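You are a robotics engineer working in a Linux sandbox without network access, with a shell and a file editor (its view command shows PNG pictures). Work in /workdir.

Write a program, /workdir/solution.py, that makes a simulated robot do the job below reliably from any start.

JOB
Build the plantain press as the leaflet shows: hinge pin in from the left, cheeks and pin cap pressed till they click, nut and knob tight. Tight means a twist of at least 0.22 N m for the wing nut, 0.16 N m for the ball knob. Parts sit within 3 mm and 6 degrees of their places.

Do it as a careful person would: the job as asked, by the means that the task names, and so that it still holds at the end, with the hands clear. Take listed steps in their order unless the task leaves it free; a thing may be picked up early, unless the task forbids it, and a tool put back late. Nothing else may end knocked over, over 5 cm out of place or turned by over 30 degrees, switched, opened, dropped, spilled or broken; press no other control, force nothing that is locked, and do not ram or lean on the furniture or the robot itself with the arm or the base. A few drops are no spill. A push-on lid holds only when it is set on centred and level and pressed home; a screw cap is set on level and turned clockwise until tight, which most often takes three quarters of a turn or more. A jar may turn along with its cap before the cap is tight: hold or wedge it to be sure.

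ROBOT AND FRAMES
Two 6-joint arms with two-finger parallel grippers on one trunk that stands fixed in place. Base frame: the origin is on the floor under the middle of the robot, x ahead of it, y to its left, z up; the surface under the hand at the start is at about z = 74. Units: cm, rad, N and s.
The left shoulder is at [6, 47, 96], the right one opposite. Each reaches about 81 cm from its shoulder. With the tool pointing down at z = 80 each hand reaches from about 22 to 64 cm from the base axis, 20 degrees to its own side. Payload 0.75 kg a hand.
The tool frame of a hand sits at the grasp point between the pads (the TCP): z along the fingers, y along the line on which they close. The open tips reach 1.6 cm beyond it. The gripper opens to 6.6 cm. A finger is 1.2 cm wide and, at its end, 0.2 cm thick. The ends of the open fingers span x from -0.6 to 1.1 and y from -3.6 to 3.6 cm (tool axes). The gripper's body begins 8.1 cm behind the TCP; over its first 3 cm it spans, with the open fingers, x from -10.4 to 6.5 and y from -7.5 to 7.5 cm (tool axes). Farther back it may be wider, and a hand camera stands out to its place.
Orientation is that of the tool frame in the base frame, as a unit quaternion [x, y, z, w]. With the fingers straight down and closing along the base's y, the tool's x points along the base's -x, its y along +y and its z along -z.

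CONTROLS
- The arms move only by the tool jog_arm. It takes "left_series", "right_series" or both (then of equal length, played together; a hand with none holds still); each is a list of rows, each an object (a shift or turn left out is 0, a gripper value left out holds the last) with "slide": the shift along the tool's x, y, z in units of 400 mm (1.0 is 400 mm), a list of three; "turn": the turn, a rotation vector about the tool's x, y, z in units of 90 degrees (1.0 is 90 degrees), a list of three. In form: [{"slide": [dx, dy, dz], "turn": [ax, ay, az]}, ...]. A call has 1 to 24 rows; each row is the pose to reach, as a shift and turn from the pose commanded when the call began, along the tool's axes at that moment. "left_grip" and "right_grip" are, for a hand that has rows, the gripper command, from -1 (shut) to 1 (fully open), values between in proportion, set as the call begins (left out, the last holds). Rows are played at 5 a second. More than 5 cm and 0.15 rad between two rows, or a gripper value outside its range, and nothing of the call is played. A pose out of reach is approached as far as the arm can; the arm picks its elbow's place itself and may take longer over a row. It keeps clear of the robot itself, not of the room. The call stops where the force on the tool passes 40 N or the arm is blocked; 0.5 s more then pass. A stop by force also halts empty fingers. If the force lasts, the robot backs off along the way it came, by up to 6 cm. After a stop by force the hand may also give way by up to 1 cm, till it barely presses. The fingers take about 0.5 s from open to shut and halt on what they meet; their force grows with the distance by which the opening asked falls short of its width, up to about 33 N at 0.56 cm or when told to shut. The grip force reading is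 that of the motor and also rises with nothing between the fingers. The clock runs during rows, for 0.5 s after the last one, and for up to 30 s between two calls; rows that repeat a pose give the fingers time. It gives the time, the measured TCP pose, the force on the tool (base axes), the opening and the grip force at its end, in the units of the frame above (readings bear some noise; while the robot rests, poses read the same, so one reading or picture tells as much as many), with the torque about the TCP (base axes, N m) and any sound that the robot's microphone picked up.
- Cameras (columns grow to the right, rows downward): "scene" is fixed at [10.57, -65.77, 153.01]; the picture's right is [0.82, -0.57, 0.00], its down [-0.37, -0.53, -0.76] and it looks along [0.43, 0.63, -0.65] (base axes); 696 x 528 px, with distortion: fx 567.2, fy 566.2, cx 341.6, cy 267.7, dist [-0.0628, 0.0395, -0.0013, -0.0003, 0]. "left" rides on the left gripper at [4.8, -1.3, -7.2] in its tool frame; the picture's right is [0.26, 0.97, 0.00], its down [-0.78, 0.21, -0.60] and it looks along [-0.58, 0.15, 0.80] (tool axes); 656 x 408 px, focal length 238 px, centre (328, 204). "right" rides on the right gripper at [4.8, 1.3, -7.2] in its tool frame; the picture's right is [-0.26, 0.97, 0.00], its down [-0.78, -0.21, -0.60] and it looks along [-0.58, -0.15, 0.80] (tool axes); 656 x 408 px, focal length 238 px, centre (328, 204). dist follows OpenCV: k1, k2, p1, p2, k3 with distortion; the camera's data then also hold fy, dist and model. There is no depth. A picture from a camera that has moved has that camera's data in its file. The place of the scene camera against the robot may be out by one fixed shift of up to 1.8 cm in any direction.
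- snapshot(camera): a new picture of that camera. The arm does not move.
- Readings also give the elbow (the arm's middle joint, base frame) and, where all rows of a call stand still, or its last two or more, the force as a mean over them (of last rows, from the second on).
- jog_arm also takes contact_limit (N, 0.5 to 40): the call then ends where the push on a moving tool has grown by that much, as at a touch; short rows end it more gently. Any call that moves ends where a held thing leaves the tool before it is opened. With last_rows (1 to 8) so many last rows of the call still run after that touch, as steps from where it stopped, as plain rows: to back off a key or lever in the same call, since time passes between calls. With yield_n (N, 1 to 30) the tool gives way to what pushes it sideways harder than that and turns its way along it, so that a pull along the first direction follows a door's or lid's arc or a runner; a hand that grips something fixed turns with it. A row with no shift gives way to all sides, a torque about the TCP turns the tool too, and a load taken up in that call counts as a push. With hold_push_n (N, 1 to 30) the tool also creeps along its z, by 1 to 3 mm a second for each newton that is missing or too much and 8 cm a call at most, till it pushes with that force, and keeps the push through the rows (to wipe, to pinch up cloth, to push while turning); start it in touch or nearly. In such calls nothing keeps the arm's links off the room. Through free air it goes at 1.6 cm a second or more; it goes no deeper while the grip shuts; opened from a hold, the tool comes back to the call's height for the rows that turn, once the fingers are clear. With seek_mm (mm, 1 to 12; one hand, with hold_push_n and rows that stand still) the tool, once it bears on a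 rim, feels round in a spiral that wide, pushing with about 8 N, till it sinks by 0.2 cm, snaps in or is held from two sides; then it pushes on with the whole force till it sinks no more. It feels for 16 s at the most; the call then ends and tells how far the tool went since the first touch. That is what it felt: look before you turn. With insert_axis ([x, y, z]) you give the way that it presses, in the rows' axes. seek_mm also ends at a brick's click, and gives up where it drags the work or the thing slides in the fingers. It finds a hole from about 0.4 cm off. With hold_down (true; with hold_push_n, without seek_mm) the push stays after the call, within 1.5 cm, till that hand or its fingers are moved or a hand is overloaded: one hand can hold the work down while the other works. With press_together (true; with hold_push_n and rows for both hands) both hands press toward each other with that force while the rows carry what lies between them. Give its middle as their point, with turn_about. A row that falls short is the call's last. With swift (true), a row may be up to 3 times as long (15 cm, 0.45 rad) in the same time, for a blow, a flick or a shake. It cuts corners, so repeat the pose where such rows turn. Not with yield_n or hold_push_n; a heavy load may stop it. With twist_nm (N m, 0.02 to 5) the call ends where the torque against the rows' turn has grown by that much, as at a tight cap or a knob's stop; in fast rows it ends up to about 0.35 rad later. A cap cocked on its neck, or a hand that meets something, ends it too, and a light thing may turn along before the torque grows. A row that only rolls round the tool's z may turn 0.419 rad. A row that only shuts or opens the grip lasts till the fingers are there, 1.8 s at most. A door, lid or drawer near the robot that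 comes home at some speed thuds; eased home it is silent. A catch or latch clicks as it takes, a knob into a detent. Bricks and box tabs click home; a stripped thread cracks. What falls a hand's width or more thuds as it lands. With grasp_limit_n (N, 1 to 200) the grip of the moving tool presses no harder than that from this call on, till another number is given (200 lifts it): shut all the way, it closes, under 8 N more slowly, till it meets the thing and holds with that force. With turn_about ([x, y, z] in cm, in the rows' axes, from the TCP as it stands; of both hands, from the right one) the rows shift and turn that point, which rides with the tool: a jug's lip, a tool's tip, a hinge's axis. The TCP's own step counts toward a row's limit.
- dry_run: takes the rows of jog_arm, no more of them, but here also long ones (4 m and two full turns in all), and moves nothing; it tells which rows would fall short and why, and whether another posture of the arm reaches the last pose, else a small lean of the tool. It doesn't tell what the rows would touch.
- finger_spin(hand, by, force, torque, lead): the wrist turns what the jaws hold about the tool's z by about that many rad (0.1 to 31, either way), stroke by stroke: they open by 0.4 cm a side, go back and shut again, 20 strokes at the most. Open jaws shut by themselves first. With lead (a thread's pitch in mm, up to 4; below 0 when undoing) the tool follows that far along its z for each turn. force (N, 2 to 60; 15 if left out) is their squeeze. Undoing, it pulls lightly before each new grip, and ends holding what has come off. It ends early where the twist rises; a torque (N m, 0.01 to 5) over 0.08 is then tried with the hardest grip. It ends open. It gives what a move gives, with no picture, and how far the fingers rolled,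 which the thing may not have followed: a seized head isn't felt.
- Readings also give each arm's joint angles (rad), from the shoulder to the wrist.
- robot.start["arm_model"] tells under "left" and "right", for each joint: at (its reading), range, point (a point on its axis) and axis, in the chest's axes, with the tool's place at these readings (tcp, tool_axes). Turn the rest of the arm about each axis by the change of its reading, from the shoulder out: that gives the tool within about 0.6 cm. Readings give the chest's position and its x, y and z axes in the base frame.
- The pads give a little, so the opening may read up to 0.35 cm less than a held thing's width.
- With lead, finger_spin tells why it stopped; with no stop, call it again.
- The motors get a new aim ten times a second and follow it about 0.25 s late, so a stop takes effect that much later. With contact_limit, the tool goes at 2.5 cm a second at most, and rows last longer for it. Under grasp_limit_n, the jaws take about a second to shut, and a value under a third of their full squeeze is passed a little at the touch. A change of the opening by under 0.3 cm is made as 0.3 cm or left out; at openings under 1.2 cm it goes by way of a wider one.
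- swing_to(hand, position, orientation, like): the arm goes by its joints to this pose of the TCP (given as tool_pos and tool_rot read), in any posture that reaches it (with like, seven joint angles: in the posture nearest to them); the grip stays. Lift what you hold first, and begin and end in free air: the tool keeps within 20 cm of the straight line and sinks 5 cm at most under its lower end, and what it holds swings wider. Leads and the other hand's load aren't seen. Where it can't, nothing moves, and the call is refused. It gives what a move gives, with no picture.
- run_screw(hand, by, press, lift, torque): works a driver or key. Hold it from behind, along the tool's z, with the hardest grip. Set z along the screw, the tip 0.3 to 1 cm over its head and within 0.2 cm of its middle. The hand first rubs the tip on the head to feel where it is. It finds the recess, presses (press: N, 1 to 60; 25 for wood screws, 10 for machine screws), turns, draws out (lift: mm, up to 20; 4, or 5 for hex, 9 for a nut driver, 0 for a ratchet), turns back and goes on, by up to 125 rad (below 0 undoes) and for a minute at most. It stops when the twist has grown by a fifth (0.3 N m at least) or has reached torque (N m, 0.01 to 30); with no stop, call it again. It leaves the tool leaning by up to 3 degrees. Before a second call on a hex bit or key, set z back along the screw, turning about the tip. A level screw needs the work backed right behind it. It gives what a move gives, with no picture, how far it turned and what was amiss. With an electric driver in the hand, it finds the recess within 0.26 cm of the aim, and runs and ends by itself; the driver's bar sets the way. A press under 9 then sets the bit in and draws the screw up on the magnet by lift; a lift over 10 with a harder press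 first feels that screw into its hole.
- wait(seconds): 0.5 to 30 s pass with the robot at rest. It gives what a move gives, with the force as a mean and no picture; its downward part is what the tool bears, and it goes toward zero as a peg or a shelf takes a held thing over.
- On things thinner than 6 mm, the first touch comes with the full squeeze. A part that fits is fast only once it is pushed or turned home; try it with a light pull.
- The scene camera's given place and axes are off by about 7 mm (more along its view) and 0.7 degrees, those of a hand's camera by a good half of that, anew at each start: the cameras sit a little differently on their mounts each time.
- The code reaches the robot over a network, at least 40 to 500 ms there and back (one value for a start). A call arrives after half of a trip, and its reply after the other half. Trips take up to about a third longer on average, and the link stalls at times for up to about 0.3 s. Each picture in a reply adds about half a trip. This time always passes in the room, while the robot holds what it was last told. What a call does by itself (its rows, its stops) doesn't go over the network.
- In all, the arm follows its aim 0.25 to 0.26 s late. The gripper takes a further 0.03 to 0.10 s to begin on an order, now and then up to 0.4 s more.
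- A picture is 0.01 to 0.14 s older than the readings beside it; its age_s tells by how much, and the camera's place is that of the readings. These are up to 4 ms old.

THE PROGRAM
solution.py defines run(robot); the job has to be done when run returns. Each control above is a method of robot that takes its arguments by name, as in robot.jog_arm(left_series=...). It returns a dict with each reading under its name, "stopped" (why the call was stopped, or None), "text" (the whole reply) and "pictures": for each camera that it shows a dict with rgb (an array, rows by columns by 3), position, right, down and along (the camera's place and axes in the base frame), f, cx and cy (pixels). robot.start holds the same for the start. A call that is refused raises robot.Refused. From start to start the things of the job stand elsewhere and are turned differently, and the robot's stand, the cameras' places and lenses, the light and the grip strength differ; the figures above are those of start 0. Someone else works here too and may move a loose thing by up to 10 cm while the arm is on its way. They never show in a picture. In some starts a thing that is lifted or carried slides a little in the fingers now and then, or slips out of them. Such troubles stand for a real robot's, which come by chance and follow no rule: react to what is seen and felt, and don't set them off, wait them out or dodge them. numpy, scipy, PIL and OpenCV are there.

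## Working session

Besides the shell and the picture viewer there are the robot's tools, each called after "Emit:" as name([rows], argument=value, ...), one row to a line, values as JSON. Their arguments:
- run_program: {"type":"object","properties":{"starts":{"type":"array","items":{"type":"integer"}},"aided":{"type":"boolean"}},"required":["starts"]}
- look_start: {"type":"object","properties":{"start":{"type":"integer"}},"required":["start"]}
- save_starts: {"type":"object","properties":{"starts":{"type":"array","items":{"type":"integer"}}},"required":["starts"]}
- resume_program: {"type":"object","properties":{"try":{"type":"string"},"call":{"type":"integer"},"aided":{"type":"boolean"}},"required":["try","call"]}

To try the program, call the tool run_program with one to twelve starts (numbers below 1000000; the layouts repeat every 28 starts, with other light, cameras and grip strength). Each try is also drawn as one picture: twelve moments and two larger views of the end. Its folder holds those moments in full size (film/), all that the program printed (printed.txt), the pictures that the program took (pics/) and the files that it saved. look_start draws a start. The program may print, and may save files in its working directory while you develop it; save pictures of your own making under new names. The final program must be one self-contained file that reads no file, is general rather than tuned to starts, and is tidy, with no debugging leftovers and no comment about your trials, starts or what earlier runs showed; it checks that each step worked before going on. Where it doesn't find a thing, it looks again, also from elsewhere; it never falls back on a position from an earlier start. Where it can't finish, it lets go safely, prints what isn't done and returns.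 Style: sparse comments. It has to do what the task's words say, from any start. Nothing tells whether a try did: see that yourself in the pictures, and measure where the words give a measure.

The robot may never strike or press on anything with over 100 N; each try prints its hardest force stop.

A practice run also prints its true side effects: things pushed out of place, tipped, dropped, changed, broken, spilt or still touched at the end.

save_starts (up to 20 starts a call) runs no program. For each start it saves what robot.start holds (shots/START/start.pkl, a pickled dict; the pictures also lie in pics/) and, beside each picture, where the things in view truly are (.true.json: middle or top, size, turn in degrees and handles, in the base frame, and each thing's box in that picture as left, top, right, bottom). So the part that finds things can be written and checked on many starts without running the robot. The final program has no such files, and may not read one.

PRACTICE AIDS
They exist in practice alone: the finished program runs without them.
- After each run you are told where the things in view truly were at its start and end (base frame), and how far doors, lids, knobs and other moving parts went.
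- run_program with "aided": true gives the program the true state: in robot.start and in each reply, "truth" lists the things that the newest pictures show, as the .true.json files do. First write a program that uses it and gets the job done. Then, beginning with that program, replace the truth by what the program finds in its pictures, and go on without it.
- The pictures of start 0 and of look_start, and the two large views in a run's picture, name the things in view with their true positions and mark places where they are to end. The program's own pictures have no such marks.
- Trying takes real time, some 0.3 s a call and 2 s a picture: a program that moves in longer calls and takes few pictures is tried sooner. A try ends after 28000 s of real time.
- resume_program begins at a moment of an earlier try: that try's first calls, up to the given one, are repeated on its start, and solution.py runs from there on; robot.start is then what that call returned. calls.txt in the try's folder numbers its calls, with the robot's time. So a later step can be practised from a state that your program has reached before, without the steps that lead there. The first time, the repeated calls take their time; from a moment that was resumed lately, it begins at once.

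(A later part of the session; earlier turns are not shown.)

Emit:
run_program(starts=[12,13,14,15,16,17,18,19,20,21], aided=true)

```text
start 12: the program ran to its end; ended at 450 s after 205 calls; force stops 0; side effects: none; picture: runs/059_start12/film.png
truly, at the start (base frame, cm): press base middle [52.2, 8.7, 75.2], turned -98.0 degrees; lever stop middle [42.0, 42.7, 77.7], turned -100.0 degrees; cup mould middle [55.1, 28.1, 76.6], turned -100.0 degrees; punch middle [40.9, 30.7, 78.8], turned -100.0 degrees; press lever middle [56.7, -21.1, 78.1], turned -88.0 degrees; hinge pin middle [48.8, 38.3, 76.8], turned -10.0 degrees; thick washer middle [48.7, -12.8, 76.3], turned -88.0 degrees; hinge cheek middle [57.7, 42.4, 79.4], turned -100.0 degrees; hinge cheek middle [56.6, 36.5, 79.4], turned -100.0 degrees; pin cap middle [48.5, -6.3, 76.2], turned 2.0 degrees; wing nut middle [56.5, -7.6, 76.3], turned -88.0 degrees; ball knob middle [64.1, -8.8, 77.7], turned -88.0 degrees; press board middle [48.8, 35.4, 75.4], turned -100.0 degrees; lever board middle [56.7, -13.6, 75.4], turned -88.0 degrees
truly, at the end (base frame, cm): 
[156 343s v43] RESULT washer gone None
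[171 372s v47] RESULT cap gone None
[188 412s v51] RESULT pin gone None
[205 449s v55] RESULT knob gone None

start 13: the program ran to its end; ended at 440 s after 217 calls; force stops 0; side effects: none; picture: runs/059_start13/film.png
truly, at the start (base frame, cm): press base middle [52.4, 11.5, 75.2], turned -93.0 degrees; lever stop middle [39.4, 38.6, 77.7], turned -81.0 degrees; cup mould middle [56.6, 29.3, 76.6], turned -81.0 degrees; punch middle [42.3, 27.0, 78.8], turned -81.0 degrees; press lever middle [54.2, -22.4, 78.1], turned -101.0 degrees; hinge pin middle [47.3, 36.8, 76.8], turned 9.0 degrees; thick washer middle [48.4, -12.6, 76.3], turned -101.0 degrees; hinge cheek middle [54.3, 43.6, 79.4], turned -81.0 degrees; hinge cheek middle [55.3, 37.7, 79.4], turned -81.0 degrees; pin cap middle [49.6, -6.2, 76.2], turned -11.0 degrees; wing nut middle [57.2, -9.2, 76.3], turned -101.0 degrees; ball knob middle [64.3, -12.1, 77.7], turned -101.0 degrees; press board middle [48.3, 34.0, 75.4], turned -81.0 degrees; lever board middle [56.0, -15.1, 75.4], turned -101.0 degrees
truly, at the end (base frame, cm): press base middle [35.1, 7.4, 75.2], turned -91.0 degrees; lever stop middle [29.6, 24.3, 75.1], turned -109.0 degrees; cup mould middle [56.6, 29.3, 76.6], turned -81.0 degrees; punch middle [33.4, 22.2, 76.9], turned 73.0 degrees; press lever middle [54.1, -22.6, 78.1], turned -101.0 degrees; hinge pin middle [47.2, 36.8, 76.8], turned 9.0 degrees; thick washer middle [40.7, -0.2, 74.2], turned -46.0 degrees; hinge cheek middle [54.3, 43.6, 79.4], turned -81.0 degrees; hinge cheek middle [39.4, 11.5, 78.6], turned -80.0 degrees; pin cap middle [43.3, -5.8, 74.9], turned -110.0 degrees; wing nut middle [43.1, 3.4, 77.5], turned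 -102.0 degrees; ball knob middle [30.0, -5.4, 75.7], turned -101.0 degrees; press board middle [48.3, 34.0, 75.4], turned -81.0 degrees; lever board middle [55.8, -15.3, 75.4], turned -101.0 degrees
Trouble: the base is not to be seen

start 14: the program ran to its end; ended at 387 s after 203 calls; force stops 0; side effects: none; picture: runs/059_start14/film.png
truly, at the start (base frame, cm): press base middle [53.7, 12.0, 75.2], turned -93.0 degrees; lever stop middle [42.5, 41.7, 77.7], turned -89.0 degrees; cup mould middle [58.1, 29.9, 76.6], turned -89.0 degrees; punch middle [43.6, 29.7, 78.8], turned -89.0 degrees; press lever middle [44.8, -20.4, 78.1], turned -103.0 degrees; hinge pin middle [50.0, 38.7, 76.8], turned 1.0 degrees; thick washer middle [39.3, -10.4, 76.3], turned -103.0 degrees; hinge cheek middle [57.9, 44.4, 79.4], turned -89.0 degrees; hinge cheek middle [58.0, 38.4, 79.4], turned -89.0 degrees; pin cap middle [40.7, -4.1, 76.2], turned -12.0 degrees; wing nut middle [48.2, -7.3, 76.3], turned -103.0 degrees; ball knob middle [55.2, -10.5, 77.7], turned -103.0 degrees; lever board middle [46.8, -13.2, 75.4], turned -103.0 degrees; press board middle [50.6, 35.8, 75.4], turned -89.0 degrees
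truly, at the end (base frame, cm): press base middle [35.9, 9.3, 75.2], turned -92.0 degrees; lever stop middle [42.9, 36.1, 76.3], turned -85.0 degrees; cup mould middle [54.4, 25.5, 76.5], turned -98.0 degrees; punch middle [43.5, 29.7, 78.8], turned -89.0 degrees; press lever middle [44.8, -20.4, 78.1], turned -103.0 degrees; hinge pin middle [49.9, 38.7, 76.8], turned 1.0 degrees; thick washer middle [23.6, -12.1, 74.2], turned -62.0 degrees; hinge cheek middle [57.9, 44.4, 79.4], turned -89.0 degrees; hinge cheek middle [64.3, 34.3, 75.6], turned 1.0 degrees; pin cap middle [48.7, -15.9, 76.2], turned 136.0 degrees; wing nut middle [40.9, 5.1, 77.5], turned -106.0 degrees; ball knob middle [40.9, -3.6, 77.1], turned 150.0 degrees; lever board middle [46.9, -13.2, 75.4], turned -103.0 degrees; press board middle [50.5, 35.8, 75.4], turned -89.0 degrees; press leaflet middle [78.6, -19.8, 87.3], turned -102.0 degrees
[130 238s v37] RESULT washer gone None

start 15: the program ran to its end; ended at 390 s after 202 calls; force stops 0; side effects: none; picture: runs/059_start15/film.png
truly, at the start (base frame, cm): press base middle [56.0, 9.6, 75.2], turned -96.0 degrees; lever stop middle [50.6, 45.3, 77.7], turned -115.0 degrees; cup mould middle [59.6, 27.9, 76.6], turned -115.0 degrees; punch middle [46.5, 34.0, 78.8], turned -115.0 degrees; press lever middle [47.9, -21.8, 78.1], turned -107.0 degrees; hinge pin middle [56.1, 39.3, 76.8], turned -25.0 degrees; thick washer middle [42.9, -11.5, 76.3], turned -107.0 degrees; hinge cheek middle [65.8, 41.0, 79.4], turned -115.0 degrees; hinge cheek middle [63.2, 35.6, 79.4], turned -115.0 degrees; pin cap middle [44.8, -5.2, 76.2], turned -16.0 degrees; wing nut middle [52.0, -8.9, 76.3], turned -107.0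 degrees; ball knob middle [58.8, -12.5, 77.7], turned -107.0 degrees; press board middle [55.4, 36.5, 75.4], turned -115.0 degrees; lever board middle [50.3, -14.7, 75.4], turned -107.0 degrees
truly, at the end (base frame, cm): 
[180 346s v50] RESULT cup gone None
[202 389s v54] RESULT knob gone None

start 16: the program ran to its end; ended at 393 s after 203 calls; force stops 0; side effects: none; picture: runs/059_start16/film.png
truly, at the start (base frame, cm): press base middle [51.6, 9.9, 75.2], turned -87.0 degrees; lever stop middle [43.9, 39.1, 77.7], turned -74.0 degrees; cup mould middle [62.1, 31.9, 76.6], turned -74.0 degrees; punch middle [48.2, 27.8, 78.8], turned -74.0 degrees; press lever middle [47.5, -21.7, 78.1], turned -109.0 degrees; hinge pin middle [51.9, 38.2, 76.8], turned 16.0 degrees; thick washer middle [42.9, -11.2, 76.3], turned -109.0 degrees; hinge cheek middle [58.0, 45.8, 79.4], turned -74.0 degrees; hinge cheek middle [59.7, 40.0, 79.4], turned -74.0 degrees; pin cap middle [45.0, -5.0, 76.2], turned -18.0 degrees; wing nut middle [52.1, -9.0, 76.3], turned -109.0 degrees; ball knob middle [58.8, -12.8, 77.7], turned -109.0 degrees; lever board middle [50.2, -14.7, 75.4], turned -109.0 degrees; press board middle [53.2, 35.5, 75.4], turned -74.0 degrees
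truly, at the end (base frame, cm): press base middle [36.0, 9.5, 75.2], turned -89.0 degrees; lever stop middle [31.3, 28.1, 75.1], turned -85.0 degrees; cup mould middle [62.2, 31.8, 76.6], turned -74.0 degrees; punch middle [51.8, 32.1, 77.4], turned -42.0 degrees; press lever middle [47.3, -21.8, 78.1], turned -108.0 degrees; hinge pin middle [55.7, 38.4, 75.9], turned -12.0 degrees; thick washer middle [38.2, 5.0, 76.6], turned -108.0 degrees; hinge cheek middle [56.8, 33.0, 77.4], turned -62.0 degrees; pin cap middle [69.3, -1.8, 75.0], turned 175.0 degrees; wing nut middle [44.6, 0.3, 75.0], turned 180.0 degrees; ball knob middle [59.9, 9.7, 75.7], turned 163.0 degrees; press board middle [53.2, 35.5, 75.4], turned -74.0 degrees; lever board middle [50.0, -14.8, 75.4], turned -108.0 degrees; press leaflet middle [78.9, -28.7, 87.3], turned -90.0 degrees

start 17: the program ran to its end; ended at 389 s after 208 calls; force stops 0; side effects: none; picture: runs/059_start17/film.png
truly, at the start (base frame, cm): press base middle [54.0, 11.7, 75.2], turned -92.0 degrees; lever stop middle [50.3, 39.9, 77.7], turned -74.0 degrees; cup mould middle [68.5, 32.6, 76.6], turned -74.0 degrees; punch middle [54.6, 28.7, 78.8], turned -74.0 degrees; press lever middle [49.8, -22.8, 78.1], turned -104.0 degrees; hinge pin middle [58.3, 39.0, 76.8], turned 16.0 degrees; thick washer middle [44.4, -12.7, 76.3], turned -104.0 degrees; hinge cheek middle [64.5, 46.6, 79.4], turned -74.0 degrees; hinge cheek middle [66.2, 40.8, 79.4], turned -74.0 degrees; pin cap middle [46.0, -6.4, 76.2], turned -14.0 degrees; wing nut middle [53.4, -9.8, 76.3], turned -104.0 degrees; ball knob middle [60.3, -13.1, 77.7], turned -104.0 degrees; lever board middle [51.9, -15.7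, 75.4], turned -104.0 degrees; press board middle [59.6, 36.4, 75.4], turned -74.0 degrees
truly, at the end (base frame, cm): press base middle [36.3, 8.4, 75.2], turned -92.0 degrees; lever stop middle [50.9, 32.8, 76.3], turned 171.0 degrees; cup mould middle [69.1, 31.1, 76.6], turned -79.0 degrees; punch middle [55.1, 27.5, 78.8], turned -75.0 degrees; press lever middle [49.4, -23.1, 78.1], turned -104.0 degrees; hinge pin middle [59.2, 37.9, 76.8], turned 15.0 degrees; thick washer middle [40.5, -0.3, 74.6], turned -129.0 degrees; hinge cheek middle [63.6, 32.7, 77.1], turned 14.0 degrees; hinge cheek middle [67.1, 39.4, 79.4], turned -76.0 degrees; pin cap middle [50.2, 1.2, 75.0], turned -129.0 degrees; wing nut middle [40.9, -2.9, 75.0], turned 150.0 degrees; ball knob middle [55.2, -8.6, 76.9], turned -13.0 degrees; lever board middle [51.5, -15.9, 75.4], turned -104.0 degrees; press leaflet middle [82.6, -23.2, 87.3], turned -90.0 degrees; press board middle [60.4, 35.1, 75.4], turned -76.0 degrees

start 18: the program ran to its end; ended at 426 s after 207 calls; force stops 0; side effects: none; picture: runs/059_start18/film.png
truly, at the start (base frame, cm): press base middle [51.4, 9.4, 75.2], turned -102.0 degrees; lever stop middle [40.6, 40.7, 77.7], turned -91.0 degrees; cup mould middle [55.8, 28.4, 76.6], turned -91.0 degrees; punch middle [41.3, 28.7, 78.8], turned -91.0 degrees; press lever middle [48.6, -21.6, 78.1], turned -92.0 degrees; hinge pin middle [47.9, 37.5, 76.8], turned -1.0 degrees; thick washer middle [41.2, -12.9, 76.3], turned -92.0 degrees; hinge cheek middle [56.1, 42.9, 79.4], turned -91.0 degrees; hinge cheek middle [56.0, 36.9, 79.4], turned -91.0 degrees; pin cap middle [41.4, -6.4, 76.2], turned -1.0 degrees;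 wing nut middle [49.3, -8.1, 76.3], turned -92.0 degrees; ball knob middle [56.8, -9.9, 77.7], turned -92.0 degrees; lever board middle [49.2, -14.1, 75.4], turned -92.0 degrees; press board middle [48.4, 34.5, 75.4], turned -91.0 degrees
truly, at the end (base frame, cm): press base middle [36.7, 10.0, 75.2], turned -101.0 degrees; lever stop middle [42.0, 33.7, 76.3], turned 166.0 degrees; cup mould middle [49.2, 16.7, 75.3], turned -28.0 degrees; punch middle [41.2, 28.7, 78.8], turned -91.0 degrees; press lever middle [48.3, -21.8, 78.1], turned -91.0 degrees; hinge pin middle [47.9, 37.5, 76.8], turned -1.0 degrees; thick washer middle [39.3, -3.0, 75.4], turned -93.0 degrees; hinge cheek middle [56.1, 42.9, 79.4], turned -91.0 degrees; hinge cheek middle [58.7, 17.9, 74.7], turned 2.0 degrees; pin cap middle [41.5, 1.9, 74.9], turned 107.0 degrees; wing nut middle [44.0, -0.9, 75.1], turned 40.0 degrees; ball knob middle [21.4, -0.9, 75.7], turned -178.0 degrees; press board middle [48.4, 34.6, 75.4], turned -91.0 degrees; lever board middle [48.8, -14.3, 75.4], turned -91.0 degrees

start 19: the program ran to its end; ended at 417 s after 205 calls; force stops 0; side effects: none; picture: runs/059_start19/film.png
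truly, at the start (base frame, cm): press base middle [52.3, 8.9, 75.2], turned -88.0 degrees; lever stop middle [42.9, 42.3, 77.7], turned -110.0 degrees; cup mould middle [53.3, 25.7, 76.6], turned -110.0 degrees; punch middle [39.7, 30.7, 78.8], turned -110.0 degrees; press lever middle [47.0, -21.7, 78.1], turned -82.0 degrees; hinge pin middle [48.8, 36.8, 76.8], turned -20.0 degrees; thick washer middle [38.3, -14.3, 76.3], turned -82.0 degrees; hinge cheek middle [58.3, 39.3, 79.4], turned -110.0 degrees; hinge cheek middle [56.2, 33.7, 79.4], turned -110.0 degrees; pin cap middle [37.4, -7.9, 76.2], turned 8.0 degrees; wing nut middle [45.5, -8.3, 76.3], turned -82.0 degrees; ball knob middle [53.1, -8.8, 77.7], turned -82.0 degrees; press board middle [48.3, 33.9, 75.4], turned -110.0 degrees; lever board middle [46.3, -14.2, 75.4], turned -82.0 degrees
truly, at the end (base frame, cm): press base middle [34.9, 5.7, 75.2], turned -90.0 degrees; lever stop middle [48.9, 74.0, 75.1], turned 70.0 degrees; cup mould middle [38.0, 21.0, 75.3], turned 80.0 degrees; punch middle [39.6, 30.6, 78.8], turned -110.0 degrees; press lever middle [46.9, -21.9, 78.1], turned -82.0 degrees; hinge pin middle [48.7, 36.9, 76.8], turned -20.0 degrees; thick washer middle [36.7, -5.8, 75.7], turned -100.0 degrees; hinge cheek middle [58.2, 39.3, 79.4], turned -110.0 degrees; hinge cheek middle [47.6, 31.6, 77.4], turned -105.0 degrees; pin cap middle [47.1, -18.9, 76.2], turned 88.0 degrees; wing nut middle [39.7, 1.6, 77.5], turned -83.0 degrees; ball knob middle [46.9, -9.4, 76.9], turned -17.0 degrees; lever board middle [46.2, -14.4, 75.4], turned -82.0 degrees; press board middle [48.2, 34.0, 75.4], turned -110.0 degrees; press leaflet middle [78.3, -22.5, 87.3], turned -80.0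 degrees

start 20: the program ran to its end; ended at 460 s after 207 calls; force stops 0; side effects: none; picture: runs/059_start20/film.png
truly, at the start (base frame, cm): press base middle [53.0, 8.6, 75.2], turned -83.0 degrees; lever stop middle [44.2, 38.6, 77.7], turned -69.0 degrees; cup mould middle [63.0, 33.1, 76.6], turned -69.0 degrees; punch middle [49.5, 27.8, 78.8], turned -69.0 degrees; press lever middle [50.8, -23.2, 78.1], turned -82.0 degrees; hinge pin middle [52.3, 38.4, 76.8], turned 21.0 degrees; thick washer middle [42.0, -15.9, 76.3], turned -82.0 degrees; hinge cheek middle [57.7, 46.6, 79.4], turned -69.0 degrees; hinge cheek middle [59.9, 41.0, 79.4], turned -69.0 degrees; pin cap middle [41.0, -9.4, 76.2], turned 9.0 degrees; wing nut middle [49.2, -9.8, 76.3], turned -82.0 degrees; ball knob middle [56.8, -10.2, 77.7], turned -82.0 degrees; press board middle [53.9, 35.9, 75.4], turned -69.0 degrees; lever board middle [50.1, -15.7, 75.4], turned -82.0 degrees
truly, at the end (base frame, cm): press base middle [37.2, 5.8, 75.2], turned -84.0 degrees; lever stop middle [45.9, 23.6, 75.1], turned -167.0 degrees; cup mould middle [64.9, 33.3, 76.6], turned -70.0 degrees; punch middle [44.0, 21.8, 76.2], turned -5.0 degrees; press lever middle [50.6, -23.3, 78.1], turned -81.0 degrees; hinge pin middle [54.3, 39.0, 76.8], turned 20.0 degrees; thick washer middle [40.1, -5.6, 75.4], turned -81.0 degrees; hinge cheek middle [55.9, 40.1, 78.6], turned -72.0 degrees; hinge cheek middle [62.2, 41.3, 79.4], turned -71.0 degrees; pin cap middle [44.9, -3.4, 74.9], turned 76.0 degrees; wing nut middle [41.4, 0.7, 77.5], turned -83.0 degrees; ball knob middle [52.4, -8.1, 77.7], turned -81.0 degrees; lever board middle [49.8, -15.9, 75.4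], turned -81.0 degrees; press leaflet middle [82.2, -14.1, 87.3], turned -89.0 degrees; press board middle [55.8, 36.4, 75.4], turned -70.0 degrees

start 21: the program ran to its end; ended at 424 s after 214 calls; force stops 0; side effects: none; picture: runs/059_start21/film.png
truly, at the start (base frame, cm): press base middle [61.2, 11.7, 75.2], turned -87.0 degrees; lever stop middle [45.6, 42.5, 77.7], turned -89.0 degrees; cup mould middle [61.3, 30.9, 76.6], turned -89.0 degrees; punch middle [46.9, 30.5, 78.8], turned -89.0 degrees; press lever middle [50.0, -18.3, 78.1], turned -81.0 degrees; hinge pin middle [53.1, 39.6, 76.8], turned 1.0 degrees; thick washer middle [41.2, -11.1, 76.3], turned -81.0 degrees; hinge cheek middle [61.0, 45.4, 79.4], turned -89.0 degrees; hinge cheek middle [61.1, 39.4, 79.4], turned -89.0 degrees; pin cap middle [40.2, -4.6, 76.2], turned 9.0 degrees; wing nut middle [48.3, -4.9, 76.3], turned -81.0 degrees; ball knob middle [56.0, -5.3, 77.7], turned -81.0 degrees; press board middle [53.7, 36.7, 75.4], turned -89.0 degrees; lever board middle [49.3, -10.8, 75.4], turned -81.0 degrees
truly, at the end (base frame, cm): press base middle [36.8, 7.9, 75.2], turned -90.0 degrees; lever stop middle [47.5, 38.1, 76.3], turned -89.0 degrees; cup mould middle [61.3, 30.9, 76.6], turned -88.0 degrees; punch middle [46.8, 30.5, 78.8], turned -88.0 degrees; press lever middle [49.8, -18.6, 78.1], turned -80.0 degrees; hinge pin middle [48.8, 21.6, 75.4], turned 52.0 degrees; thick washer middle [40.2, -8.8, 75.4], turned -82.0 degrees; hinge cheek middle [60.9, 45.4, 79.4], turned -88.0 degrees; hinge cheek middle [56.7, 39.8, 76.8], turned 169.0 degrees; pin cap middle [36.7, -20.6, 75.0], turned 112.0 degrees; wing nut middle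 [46.2, -12.0, 76.0], turned -144.0 degrees; ball knob middle [48.4, -2.3, 77.7], turned -81.0 degrees; lever board middle [48.9, -11.1, 75.4], turned -80.0 degrees; press board middle [53.6, 36.7, 75.4], turned -88.0 degrees; press leaflet middle [76.9, -20.4, 87.3], turned -93.0 degrees
```

```bash
cd /workdir; ls; wc -l src/*.py; cat build.sh; cat src/a_geom.py src/b_models.py
```

```text
D.pkl
__pycache__
build.sh
cal.py
dbg.py
dev.py
e1.py
e2.py
e3.py
e4.py
fb.py
fd2.py
fd3.py
ff.pkl
ff.py
fitdims.py
fitdims2.py
fits.pkl
k2.py
k3.py
k4.py
k5.py
k6.py
kin.py
lay.py
lt.py
m1.py
m2.py
m3.py
m4.py
m5.py
m6.py
m7.py
mont.py
pics
raw.py
runs
shots
show.py
solution.py
src
src_bak053
src_bak056
st.py
start0
sub.py
sup.py
t1.py
t10.py
t11.py
t2.py
t3.py
t4.py
t5.py
t6.py
t7.py
t8.py
t9.py
tr.py
v
zoom.py
  120 src/a_geom.py
  102 src/b_models.py
  205 src/c_vision.py
  225 src/d_arm.py
  170 src/e_scene.py
   73 src/f_plan.py
  730 src/g_job.py
 1625 total
#!/bin/bash
# usage: build.sh [main file [run checkpoint]]   (no argument: final program)
cd /workdir
if [ -n "$1" ]; then
  cat src/[a-y]_*.py dbg.py $1 > solution.py
  if [ -n "$2" ]; then python3 - "$2" "$3" <<'P'
import sys,glob,pickle,zlib,base64
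f=glob.glob(f'/workdir/runs/{sys.argv[1]}*/ck_{sys.argv[2]}.pkl')[-1];b=open(f,'rb').read()
open('/workdir/solution.py','a').write('\nCHECKPOINT = %r\n'%base64.b64encode(zlib.compress(b)).decode())
print(f.split('/')[-2],'call',pickle.loads(b)[0])
P
  else echo 'CHECKPOINT = None' >> solution.py; fi
else cat src/[a-y]_*.py | grep -v '^ *\(note\|checkpoint\)(' > solution.py; fi
python3 -m py_compile solution.py
[ -n "$4" ] && echo "FROM = '$4'" >> solution.py; true
"""Builds the plantain press with two arms, guided by the hand cameras.

Every thing is a set of convex solids whose edges are fitted to the pictures. Poses are 4 x 4 matrices, in cm.
"""
from collections import namedtuple

import cv2
import numpy as np
from scipy.spatial import ConvexHull
from scipy.spatial.transform import Rotation

inv = np.linalg.inv
norm = np.linalg.norm


def shift(x=0.0, y=0.0, z=0.0):
    T = np.eye(4)
    T[:3, 3] = x, y, z
    return T


def twist(v):
    T = shift(*v[:3])
    T[:3, :3] = Rotation.from_rotvec(v[3:]).as_matrix()
    return T


def untwist(T):
    return np.r_[T[:3, 3], Rotation.from_matrix(T[:3, :3]).as_rotvec()]


def turn(axis, degrees):
    return twist(np.r_[0, 0, 0, np.radians(degrees) * np.eye(3)['xyz'.index(axis)]])


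def frame(x, y, z, origin):
    T = shift(*origin)
    T[:3, :3] = Rotation.from_matrix(np.stack([x, y, z], 1)).as_matrix()
    return T


def flat(x, y, yaw):
    return shift(x, y, TABLE) @ turn('z', yaw)


def between(A, B, s):
    return A @ twist(s * untwist(inv(A) @ B))


def spreads(lengths, degrees):
    return np.diag(np.r_[np.broadcast_to(lengths, 3), np.radians(np.broadcast_to(degrees, 3))] ** 2)


def moved_spread(spread, T):
    """The covariance of a frame's pose, for a second frame T that is fixed in it."""
    back = T[:3, :3].T
    A = np.block([[back, back @ np.cross(np.eye(3), T[:3, 3]).T], [np.zeros((3, 3)), back]])
    return A @ spread @ A.T


def carry(T, points):
    return np.asarray(points, float) @ T[:3, :3].T + T[:3, 3]


def heading(T):
    return np.degrees(np.arctan2(T[1, 0] - T[0, 1], T[0, 0] + T[1, 1]))


def angle(T):
    return np.degrees(norm(untwist(T)[3:]))


class Shape:
    """Convex solids, each with its planes, its edges and a colour."""

    def __init__(self, solids=()):
        self.solids = list(solids)

    def __add__(self, other):
        return Shape(self.solids + other.solids)

    def at(self, T):
        back = inv(T)
        return Shape((planes @ back, carry(T, ends), sides, colour) for planes, ends, sides, colour in self.solids)

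    def corners(self):
        return np.concatenate([ends.reshape(-1, 3) for _, ends, _, _ in self.solids])


def solid(points, colour):
    hull = ConvexHull(points)
    _, first, face = np.unique(hull.equations.round(4) + 0.0, axis=0, return_index=True, return_inverse=True)
    ends, sides = [], []
    for i, corners in enumerate(hull.simplices):
        for k, j in enumerate(hull.neighbors[i]):
            if j > i and face[i] != face[j]:
                ends.append(hull.points[np.delete(corners, k)])
                sides.append((face[i], face[j]))
    return Shape([(hull.equations[first], np.array(ends), np.array(sides), colour)])


def box(x, y, z, colour):
    x, y = [(-v / 2, v / 2) if np.isscalar(v) else v for v in (x, y)]
    return solid([(a, b, c) for a in x for b in y for c in z], colour)


def lathe(profile, colour, sides=28):
    a = np.arange(sides) * 2 * np.pi / sides
    grow = 2 / (1 + np.cos(np.pi / sides))
    return solid([(grow * r * np.cos(t), grow * r * np.sin(t), z) for r, z in profile for t in a], colour)


def rod(diameter, z, colour):
    return lathe([(diameter / 2, z[0]), (diameter / 2, z[1])], colour, 28 if diameter > 1.5 else 16)


def ball(diameter, z, colour):
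    a = np.linspace(-1.45, 1.45, 13)
    return lathe(zip(diameter / 2 * np.cos(a), z + diameter / 2 * np.sin(a)), colour, 24)


TABLE = 74.0
TRUNK_FRONT = 19.0
ALONG_Y = turn('x', -90)


def finger(side):
    blade = [(x, y, 1.524) for x in (0.825, -0.15) for y in (0, 0.213)]
    blade += [(1.8, 0.55, -3.94), (-2.72, 0.712, -5.556), (1.824, 2.4, -3.447), (-2, 3, -5.8)]
    knuckle = [(1.756 + 0.974 * np.cos(a), y - 0.097 * np.sin(a), -5.223 + 0.974 * np.sin(a) + 0.099 * y)
               for y in (0.75, 2.637) for a in np.arange(32) * np.pi / 16]
    root = [(x, y, z) for x, z in ((2.4, -5.9), (2.4, -7.0), (-2.4, -5.9), (-2.4, -8.0)) for y in (0.9, 2.7)]
    return [solid(np.multiply(points, [1, side, 1]), 'finger') for points in (blade, knuckle, root)]


FINGERS = finger(-1), finger(1)


def fingers(width, pieces=(0, 1, 2)):
    return sum((FINGERS[k][i].at(shift(0, (k - 0.5) * width)) for k in (0, 1) for i in pieces), Shape())


def wing(side):
    outline = ((0.8, 0.35), (1.55, 0.6), (1.97, 1.45), (1.98, 1.95), (1.6, 2.05), (1.17, 1.8), (0.8, 1.35))
    return solid([(x, side * y, z) for y, z in outline for x in (-0.18, 0.18)], 'steel')


CHEEK = (box(4.35, 1.36, (1.5, 8.03), 'green') + box(2.95, 1.0, (0, 1.5), 'green')
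         + rod(0.92, (-0.69, 0.69), 'slot').at(shift(z=6.1) @ ALONG_Y))
PLINTH = solid([(a * (12 - inset), b * (5.98 - inset), z) for a in (-1, 1) for b in (-1, 1)
                for inset, z in ((0, 0.17), (0, 2.33), (0.1, 2.4))], 'green')
RACK = box(5.2, 2.5, (1.0, 2.9), 'oak')
SHAPES = {
    'base': (PLINTH + rod(4.58, (2.4, 2.41), 'slot').at(shift(1.0))
             + rod(1.28, (2.4, 2.41), 'slot').at(shift(-5.5))
             + box(3.05, 1.07, (2.4, 2.41), 'slot').at(shift(8.5, 2.6))
             + box(3.05, 1.07, (2.4, 2.41), 'slot').at(shift(8.5, -2.6))),
    'press board': (box(25, 24, (0.1, 1.05), 'oak') + RACK.at(shift(7.5, 8.5)) + RACK.at(shift(7.5, 2.5))
                    + rod(2.2, (1.0, 2.7), 'oak').at(shift(-8, 6))),
    'lever board': box(25, 24, (0.1, 1.05), 'oak'),
    'right cheek': CHEEK,
    'left cheek': CHEEK,
    'cup': rod(5.82, (0.6, 2.59), 'white') + rod(4.4, (0, 0.6), 'white') + rod(4.95, (2.59, 2.6), 'hollow'),
    'stop': lathe(((1.09, 1.3), (1.09, 4.55), (0.95, 4.7)), 'black') + rod(1.2, (0, 1.3), 'black'),
    'punch': (lathe(((1.56, 0), (2.21, 1.45), (2.21, 3.0)), 'beech') + box(1.2, 1.2, (3.0, 4.75), 'steel')
              + rod(0.78, (4.75, 7.25), 'steel')),
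    'lever': (box((-13.58, 9.27), 3.62, (0, 2.19), 'beech') + box(1.33, 1.33, (2.19, 2.2), 'bore')
              + rod(0.92, (-1.82, 1.82), 'bore').at(shift(7.5, 0, 1.1) @ ALONG_Y)
              + rod(0.76, (2.19, 3.8), 'steel').at(shift(-11.8))),
    'pin': (lathe(((0.28, -7.95), (0.4, -7.65), (0.4, 0)), 'steel', 16) + rod(1.78, (0.03, 1.18), 'steel')).at(ALONG_Y),
    'cap': lathe(((0.79, -1.8), (0.985, -1.6), (0.985, -0.02)), 'red').at(ALONG_Y),
    'washer': rod(2.71, (0, 0.49), 'brass') + rod(1.02, (0.49, 0.5), 'bore'),
    'nut': rod(1.73, (0, 1.19), 'steel') + rod(0.9, (1.19, 1.2), 'bore') + wing(-1) + wing(1),
    'knob': ball(3.72, 3.15, 'black') + rod(2.42, (0.06, 1.9), 'black'),
}
HOLDERS = ['base', 'press board', 'lever board']

# Part: its board, its place on that board, its place on the base.
PARTS = {
    'right cheek': ('press board', (7.5, 2.5, 1.4), (8.5, -2.6, 0.9)),
    'left cheek': ('press board', (7.5, 8.5, 1.4), (8.5, 2.6, 0.9)),
    'cup': ('press board', (7.5, -6, 1.3), (1, 0, 1.8)),
    'stop': ('press board', (-8, 6, 1.4), (-5.5, 0, 1.1)),
    'punch': ('press board', (-7, -6, 1.2), (1, 0, 2.9)),
    'lever': ('lever board', (1.8, -7.5, 2.2), (1, 0, 5.9)),
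    'pin': ('press board', (-0.58, 6.27, 2.8), (8.5, 3.3, 7.0)),
    'cap': ('lever board', (-8, 8.4, 2.2), (8.5, -3.6, 7.0)),
    'washer': ('lever board', (-8, 1, 2.12), (1, 0, 8.1)),
    'nut': ('lever board', (0, 6, 1.2), (1, 0, 8.6)),
    'knob': ('lever board', (7.5, 4.5, 1.2), (-10.8, 0, 8.1)),
}
# Part: the part that it goes onto, and where on that one.
HOSTS = {'cap': ('pin', (0, -6.9, 0)), 'washer': ('punch', (0, 0, 5.2)), 'nut': ('punch', (0, 0, 5.7)),
         'knob': ('lever', (-11.8, 0, 2.2))}


def laid_down(part, pose):
    """The part turned as in pose, resting on a top at z = 0, with its middle over the origin."""
    corners = carry(pose, SHAPES[part].corners())
    low, high = corners.min(0), corners.max(0)
    return shift(*-(low + high)[:2] / 2, -low[2]) @ pose


def resting(part, *ways):
    """Poses of a part on a flat top. Each way is a turn about x or y and the span of the headings that look different."""
    return [[turn('z', yaw) @ laid_down(part, turn(axis, degrees)) for yaw in range(-span // 2, span // 2 + (span == 0), 9)]
            for axis, degrees, span in ways]


RESTS = {part: resting(part, *ways) for part, ways in {
    'right cheek': [('x', 0, 180), ('x', 90, 360), ('y', 90, 360)],
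    'left cheek': [('x', 0, 180), ('x', 90, 360), ('y', 90, 360)],
    'cup': [('x', 0, 0), ('x', 180, 0)],
    'stop': [('x', 0, 0), ('x', 90, 360)],
    'punch': [('x', 0, 0), ('x', 90, 360), ('x', 113, 360)],
    'lever': [('x', 0, 360), ('x', 90, 360), ('x', -90, 360)],
    'pin': [('x', 3.7, 360)],
    'cap': [('x', 0, 360), ('x', 90, 0), ('x', -90, 0)],
    'washer': [('x', 0, 0)],
    'nut': [('x', 0, 180), ('y', 90, 360), ('x', 180, 180)],
    'knob': [('x', 0, 0), ('x', 78, 360)],
}.items()}
```

```bash
cd /workdir; cat src/c_vision.py
```

```text
# Colours: log(red / green), log(blue / green) and log brightness against the table's, with their spreads.
COLOURS = {
    'table': ((0.0, 0.0, -0.25), (0.11, 0.16, 0.6)),
    'green': ((-0.6, -0.42, -0.9), (0.27, 0.24, 0.7)),
    'slot': ((-0.35, -0.35, -1.7), (0.3, 0.3, 0.6)),
    'oak': ((0.3, -0.62, -0.3), (0.12, 0.2, 0.7)),
    'beech': ((0.25, -0.38, -0.1), (0.12, 0.2, 0.6)),
    'bore': ((0.35, -0.45, -1.0), (0.2, 0.3, 0.6)),
    'white': ((0.02, -0.04, 0.15), (0.1, 0.15, 0.35)),
    'hollow': ((0.08, -0.12, -0.7), (0.16, 0.25, 0.8)),
    'steel': ((0.02, -0.06, -0.15), (0.14, 0.25, 0.6)),
    'black': ((0.02, 0.0, -1.6), (0.18, 0.22, 0.42)),
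    'red': ((1.1, -0.05, -0.6), (0.35, 0.2, 0.7)),
    'brass': ((0.22, -1.0, -0.3), (0.13, 0.25, 0.7)),
}
COLOURS['finger'] = COLOURS['black']
NAMES = list(COLOURS)
MEANS, SPREADS = np.array(list(COLOURS.values())).transpose(1, 0, 2)
TABLE_ID, FINGER_ID = NAMES.index('table'), NAMES.index('finger')


def tones(rgb):
    c = np.log(rgb + 8.0)
    return np.stack([c[..., 0] - c[..., 1], c[..., 2] - c[..., 1], np.log(rgb.mean(-1) + 8.0)], -1)


def table_tone(rgb):
    t = tones(cv2.blur(rgb, (5, 5))[::4, ::4].astype(np.float32)).reshape(-1, 3)
    t = t[(abs(t[:, 0] - 0.05) < 0.22) & (abs(t[:, 1] + 0.08) < 0.26) & (t[:, 2] > 4.2)]
    return np.median(t, 0) if len(t) > 200 else None


class View:
    """One picture. Shapes are given to it in the camera's frame."""

    def __init__(self, picture, grey):
        self.rgb = picture['rgb']
        self.image = cv2.GaussianBlur(self.rgb.astype(np.float32), (0, 0), 0.6)
        self.f = picture['f']
        self.centre = np.array([picture['cx'], picture['cy']]) - 0.5
        self.size = np.array(self.rgb.shape[1::-1])
        self.pose = frame(*[picture[k] for k in ('right', 'down', 'along', 'position')])
        self.grey = grey

    def pixels(self, points):
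        return self.f * points[..., :2] / np.maximum(points[..., 2:], 1e-3) + self.centre

    def rays(self, uv):
        return np.concatenate([(uv - self.centre) / self.f, np.ones_like(uv[..., :1])], -1)

    def inside(self, uv, margin=2):
        return ((uv > margin) & (uv < self.size - 1 - margin)).all(-1)

    def sample(self, uv):
        return cv2.remap(self.image, uv.astype(np.float32), None, cv2.INTER_LINEAR, borderMode=cv2.BORDER_REPLICATE)

    def likeness(self, rgb, colour):
        d = (tones(rgb) - self.grey - MEANS[colour]) / SPREADS[colour]
        return 1 / (1 + ((d ** 2).sum(-1) / 5) ** 3)

    def cast(self, shape, uv):
        """Depth, solid and colour that the model shows at these pixels."""
        rays = self.rays(uv)
        depth, owner = np.full(len(uv), np.inf), np.full(len(uv), -1)
        for i, (planes, ends, _, _) in enumerate(shape.solids):
            points, pick = ends.reshape(-1, 3), np.arange(len(uv))
            if points[:, 2].min() > 0.1:
                seen = self.pixels(points)
                pick = pick[((uv >= seen.min(0)) & (uv <= seen.max(0))).all(1)]
            slope = rays[pick] @ planes[:, :3].T + 1e-12
            t = -planes[:, 3] / slope
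            near, far = np.where(slope < 0, t, 0).max(1), np.where(slope > 0, t, np.inf).min(1)
            hit = (near < far) & (near > 0) & (near < depth[pick])
            depth[pick[hit]], owner[pick[hit]] = near[hit], i
        return depth, owner, np.array([NAMES.index(s[3]) for s in shape.solids] + [TABLE_ID])[owner]

    def edges(self, shape, others, step):
        """Points on the shape's visible edges, their normals in the picture and the colours on either side."""
        lines, owners = [], []
        for i, (planes, ends, sides, _) in enumerate(shape.solids):
            front = (planes[:, 3] > 0)[sides]
            sharp = (planes[sides[:, 0], :3] * planes[sides[:, 1], :3]).sum(1) < 0.6
            lines.append(ends[(front[:, 0] != front[:, 1]) | (front[:, 0] & sharp)])
            owners.append(np.full(len(lines[-1]), i))
        lines, owners = np.concatenate(lines), np.concatenate(owners)
        keep = lines[:, :, 2].max(1) > 1.6
        a, b, owners = lines[keep, 0], lines[keep, 1], owners[keep]
        for p, q in ((a, b), (b, a)):
            cut = p[:, 2] < 1.5
            p[cut] += (q - p)[cut] * ((1.5 - p[cut, 2]) / (q - p)[cut, 2])[:, None]
        along = self.pixels(b) - self.pixels(a)
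        length = norm(along, axis=1) + 1e-9
        marks = np.arange(step / 2, length.sum(), step)
        line = np.searchsorted(np.cumsum(length), marks)
        s = 1 - (np.cumsum(length)[line] - marks) / length[line]
        s = s * a[line, 2] / (s * a[line, 2] + (1 - s) * b[line, 2])
        points = a[line] + s[:, None] * (b - a)[line]
        keep = self.inside(self.pixels(points), 4)
        points, line = points[keep], line[keep]
        normal = (along / length[:, None])[line] @ [[0, 1], [-1, 0]]
        uv, whole = self.pixels(points), shape + others
        depth, owner, colour = [v.reshape(2, -1) for v in self.cast(whole, np.r_[uv - normal, uv + normal])]
        own = owner == owners[line]
        hidden = self.cast(whole, uv)[0] < points[:, 2] - 0.06
        keep = own.any(0) & ~hidden & ~(~own & (depth < points[:, 2] - 0.6)).any(0)
        if shape.solids[0][3] != 'finger':
            keep &= (self.cast(others, np.r_[uv - 3 * normal, uv + 3 * normal])[2] != FINGER_ID).reshape(2, -1).all(0)
        keep &= (colour != FINGER_ID).any(0)
        return points[keep], normal[keep], colour[:, keep]

    def profile(self, uv, normal, colour, reach):
        """How well each place along each normal looks like the edge that is expected there."""
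        t = np.arange(-reach - 3, reach + 3.1, 0.5)
        line = uv[:, None] + t[:, None] * normal[:, None]
        side = (normal @ [[0, 1.2], [-1.2, 0]])[:, None]
        rgb = (self.sample(line) + self.sample(line + side) + self.sample(line - side)) / 3
        before, after = rgb[:, 2:-10], rgb[:, 10:-2]
        slope = norm(rgb[:, 2:] - rgb[:, :-2], axis=-1)
        low, mid, high = slope[:, 4:-6], slope[:, 5:-5], slope[:, 6:-4]
        place = t[6:-6] + 0.25 * np.clip((high - low) / (2 * mid - low - high + 1e-6), -1, 1)
        contrast = norm(np.log((after + 12) / (before + 12)), axis=-1)
        score = ((mid >= low) & (mid > high)) * contrast ** 3 / (contrast ** 3 + 0.2 ** 3)
        first, second = colour[0][:, None], colour[1][:, None]
        beyond = [np.maximum(self.likeness(c, k), 0.25 * (k == TABLE_ID)) for c, k in ((before, first), (after, second))]
        expected = ((MEANS[second] - MEANS[first]) * (tones(after) - tones(before)) * [3, 3, 1]).sum(-1)
        score *= beyond[0] * beyond[1] * np.where(first == second, 0.4, np.where(expected > 0, 1, 0.2))
        return place, score * self.inside(line[:, 6:-6])

    def fit(self, shape, prior, spread, others, reach, start=None, step=4, fewest=8):
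        """Moves the shape's pose until its edges match. spread is the covariance of the prior, in the shape's
        own axes. Returns the pose, the share of the edges that were found and the covariance."""
        pose, weight = prior if start is None else start, inv(spread)
        for wide, narrow in ((reach, max(reach / 5, 1.5)), (max(reach / 3, 3), 1.2), (2.5, 0.7)):
            points, normal, colour = self.edges(shape.at(pose), others, step)
            if len(points) < 8:
                return prior, 0.0, spread
            place, score = self.profile(self.pixels(points), normal, colour, int(1.3 * wide) + 1)
            pull = self.f / points[:, 2:] * np.c_[normal, -(normal * points[:, :2]).sum(1) / points[:, 2]]
            pull = pull @ pose[:3, :3]
            jacobian = np.c_[pull, np.cross(carry(inv(pose), points), pull)]
            offset, move = untwist(inv(prior) @ pose), np.zeros(6)
            for sigma in np.geomspace(wide / 1.5, narrow, 10):
                w = score * np.exp(-0.5 * ((place - (jacobian @ move)[:, None]) / sigma) ** 2)
                total = w.sum(1) + 1e-9
                trust = total / (total + 0.15) / max(0.5 * sigma, 1.0) ** 2 * step / 8
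                info = jacobian.T @ (jacobian * trust[:, None]) + weight
                move = np.linalg.solve(info, jacobian.T @ (trust * (w * place).sum(1) / total) - weight @ offset)
            pose = pose @ twist(move)
        plain = colour[0] != colour[1]
        return pose, (total[plain] > 0.1).sum() / max(plain.sum(), fewest), inv(info)

    def candidates(self, camera, shape, others, yaws, count):
        """Likely places of a thing that lies on the table, from a plan view of its first solid's colour."""
        cell, corner = 0.4, np.array([15.0, -45.0])
        body = Shape(shape.solids[:1]).corners()
        plan = corner + cell * np.stack(np.meshgrid(np.arange(190), np.arange(270), indexing='ij'), -1)
        points = carry(inv(camera), np.dstack([plan, np.full(plan.shape[:2], TABLE + 0.75 * body[:, 2].max())]))
        uv = self.pixels(points)
        seen = self.inside(uv) & (points[..., 2] > 3)
        seen[seen] = self.cast(others, uv[seen])[2] != FINGER_ID
        match = self.likeness(self.sample(uv), NAMES.index(shape.solids[0][3]))
        match = np.where(seen, 2 * match - 1, 0).astype(np.float32)
        half, found = int(norm(body[:, :2], axis=1).max() / cell) + 6, []
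        for yaw in yaws:
            outline = cv2.convexHull((carry(turn('z', yaw), body)[:, 1::-1] / cell + half).round().astype(np.int32))
            inner = cv2.fillConvexPoly(np.zeros((2 * half + 1,) * 2, np.float32), outline, 1)
            rim = cv2.dilate(inner, np.ones((7, 7))) - inner
            score = cv2.filter2D(match, -1, inner / inner.sum() - 0.5 * rim / rim.sum(), borderType=cv2.BORDER_CONSTANT)
            peaks = (score == cv2.dilate(score, np.ones((half, half)))) & (score > 0.3)
            found += [(s, *xy, yaw) for s, xy in zip(score[peaks], plan[peaks])]
        best = []
        for _, x, y, yaw in sorted(found, reverse=True):
            if len(best) < count and all(np.hypot(x - a, y - b) > half * cell / 2 for a, b, _ in best):
                best.append((x, y, yaw))
        return best


    def spots(self, camera, shape, rests, places, front, cell):
        """Scores a small shape's outline in each resting pose at each place; returns the best of each patch of places.
        front holds, for every fourth pixel, the depth beyond which known things would hide it."""
        logs, found = np.log(self.image + 12), []
        like = np.zeros(logs.shape[:2] + (len(NAMES),), np.float32)
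        for colour in {NAMES.index(s[3]) for s in shape.solids}:
            like[..., colour] = self.likeness(self.image, colour)
        patch = np.unique(places[:, :2] // (24 * cell), axis=0, return_inverse=True)[1].ravel()
        for near in (places[patch == k] for k in range(patch.max() + 1)):
            middle, best = near.mean(0), (0, None)
            scale, offsets = self.f / carry(inv(camera), middle)[2], (near - middle) @ camera[:3, :3]
            for rest in rests:
                points, normal, colour = self.edges(shape.at(inv(camera) @ shift(*middle) @ rest), Shape(), 1.5 * cell * scale)
                rim = (colour == TABLE_ID).sum(0) == 1
                if rim.sum() < 12:
                    continue
                outward = (normal * np.where(colour[0] == TABLE_ID, -1, 1)[:, None])[rim] * (0.6 + 0.7 * cell * scale)
                points = points[rim] + offsets[:, None]
                uv = self.pixels(points)
                (u, v), (a, b) = (np.clip(uv + s * outward + 0.5, 0, self.size - 1).astype(int).transpose(2, 0, 1) for s in (-1, 1))
                seen = self.inside(uv) & (points[..., 2] < front[v // 4, u // 4])
                contrast, own = norm(logs[v, u] - logs[b, a], axis=-1), colour[:, rim].max(0)
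                score = seen * like[v, u, own] * (1 - 0.3 * like[b, a, own]) * contrast ** 2 / (contrast ** 2 + 0.25 ** 2)
                score = score.sum(1) / (0.5 * seen.sum(1) + 0.5 * len(own))
                best = max(best, (score.max(), shift(*near[score.argmax()]) @ rest), key=lambda t: t[0])
            found.append(best)
        return [pose for score, pose in sorted(found, key=lambda t: -t[0]) if score > 0.15]
```

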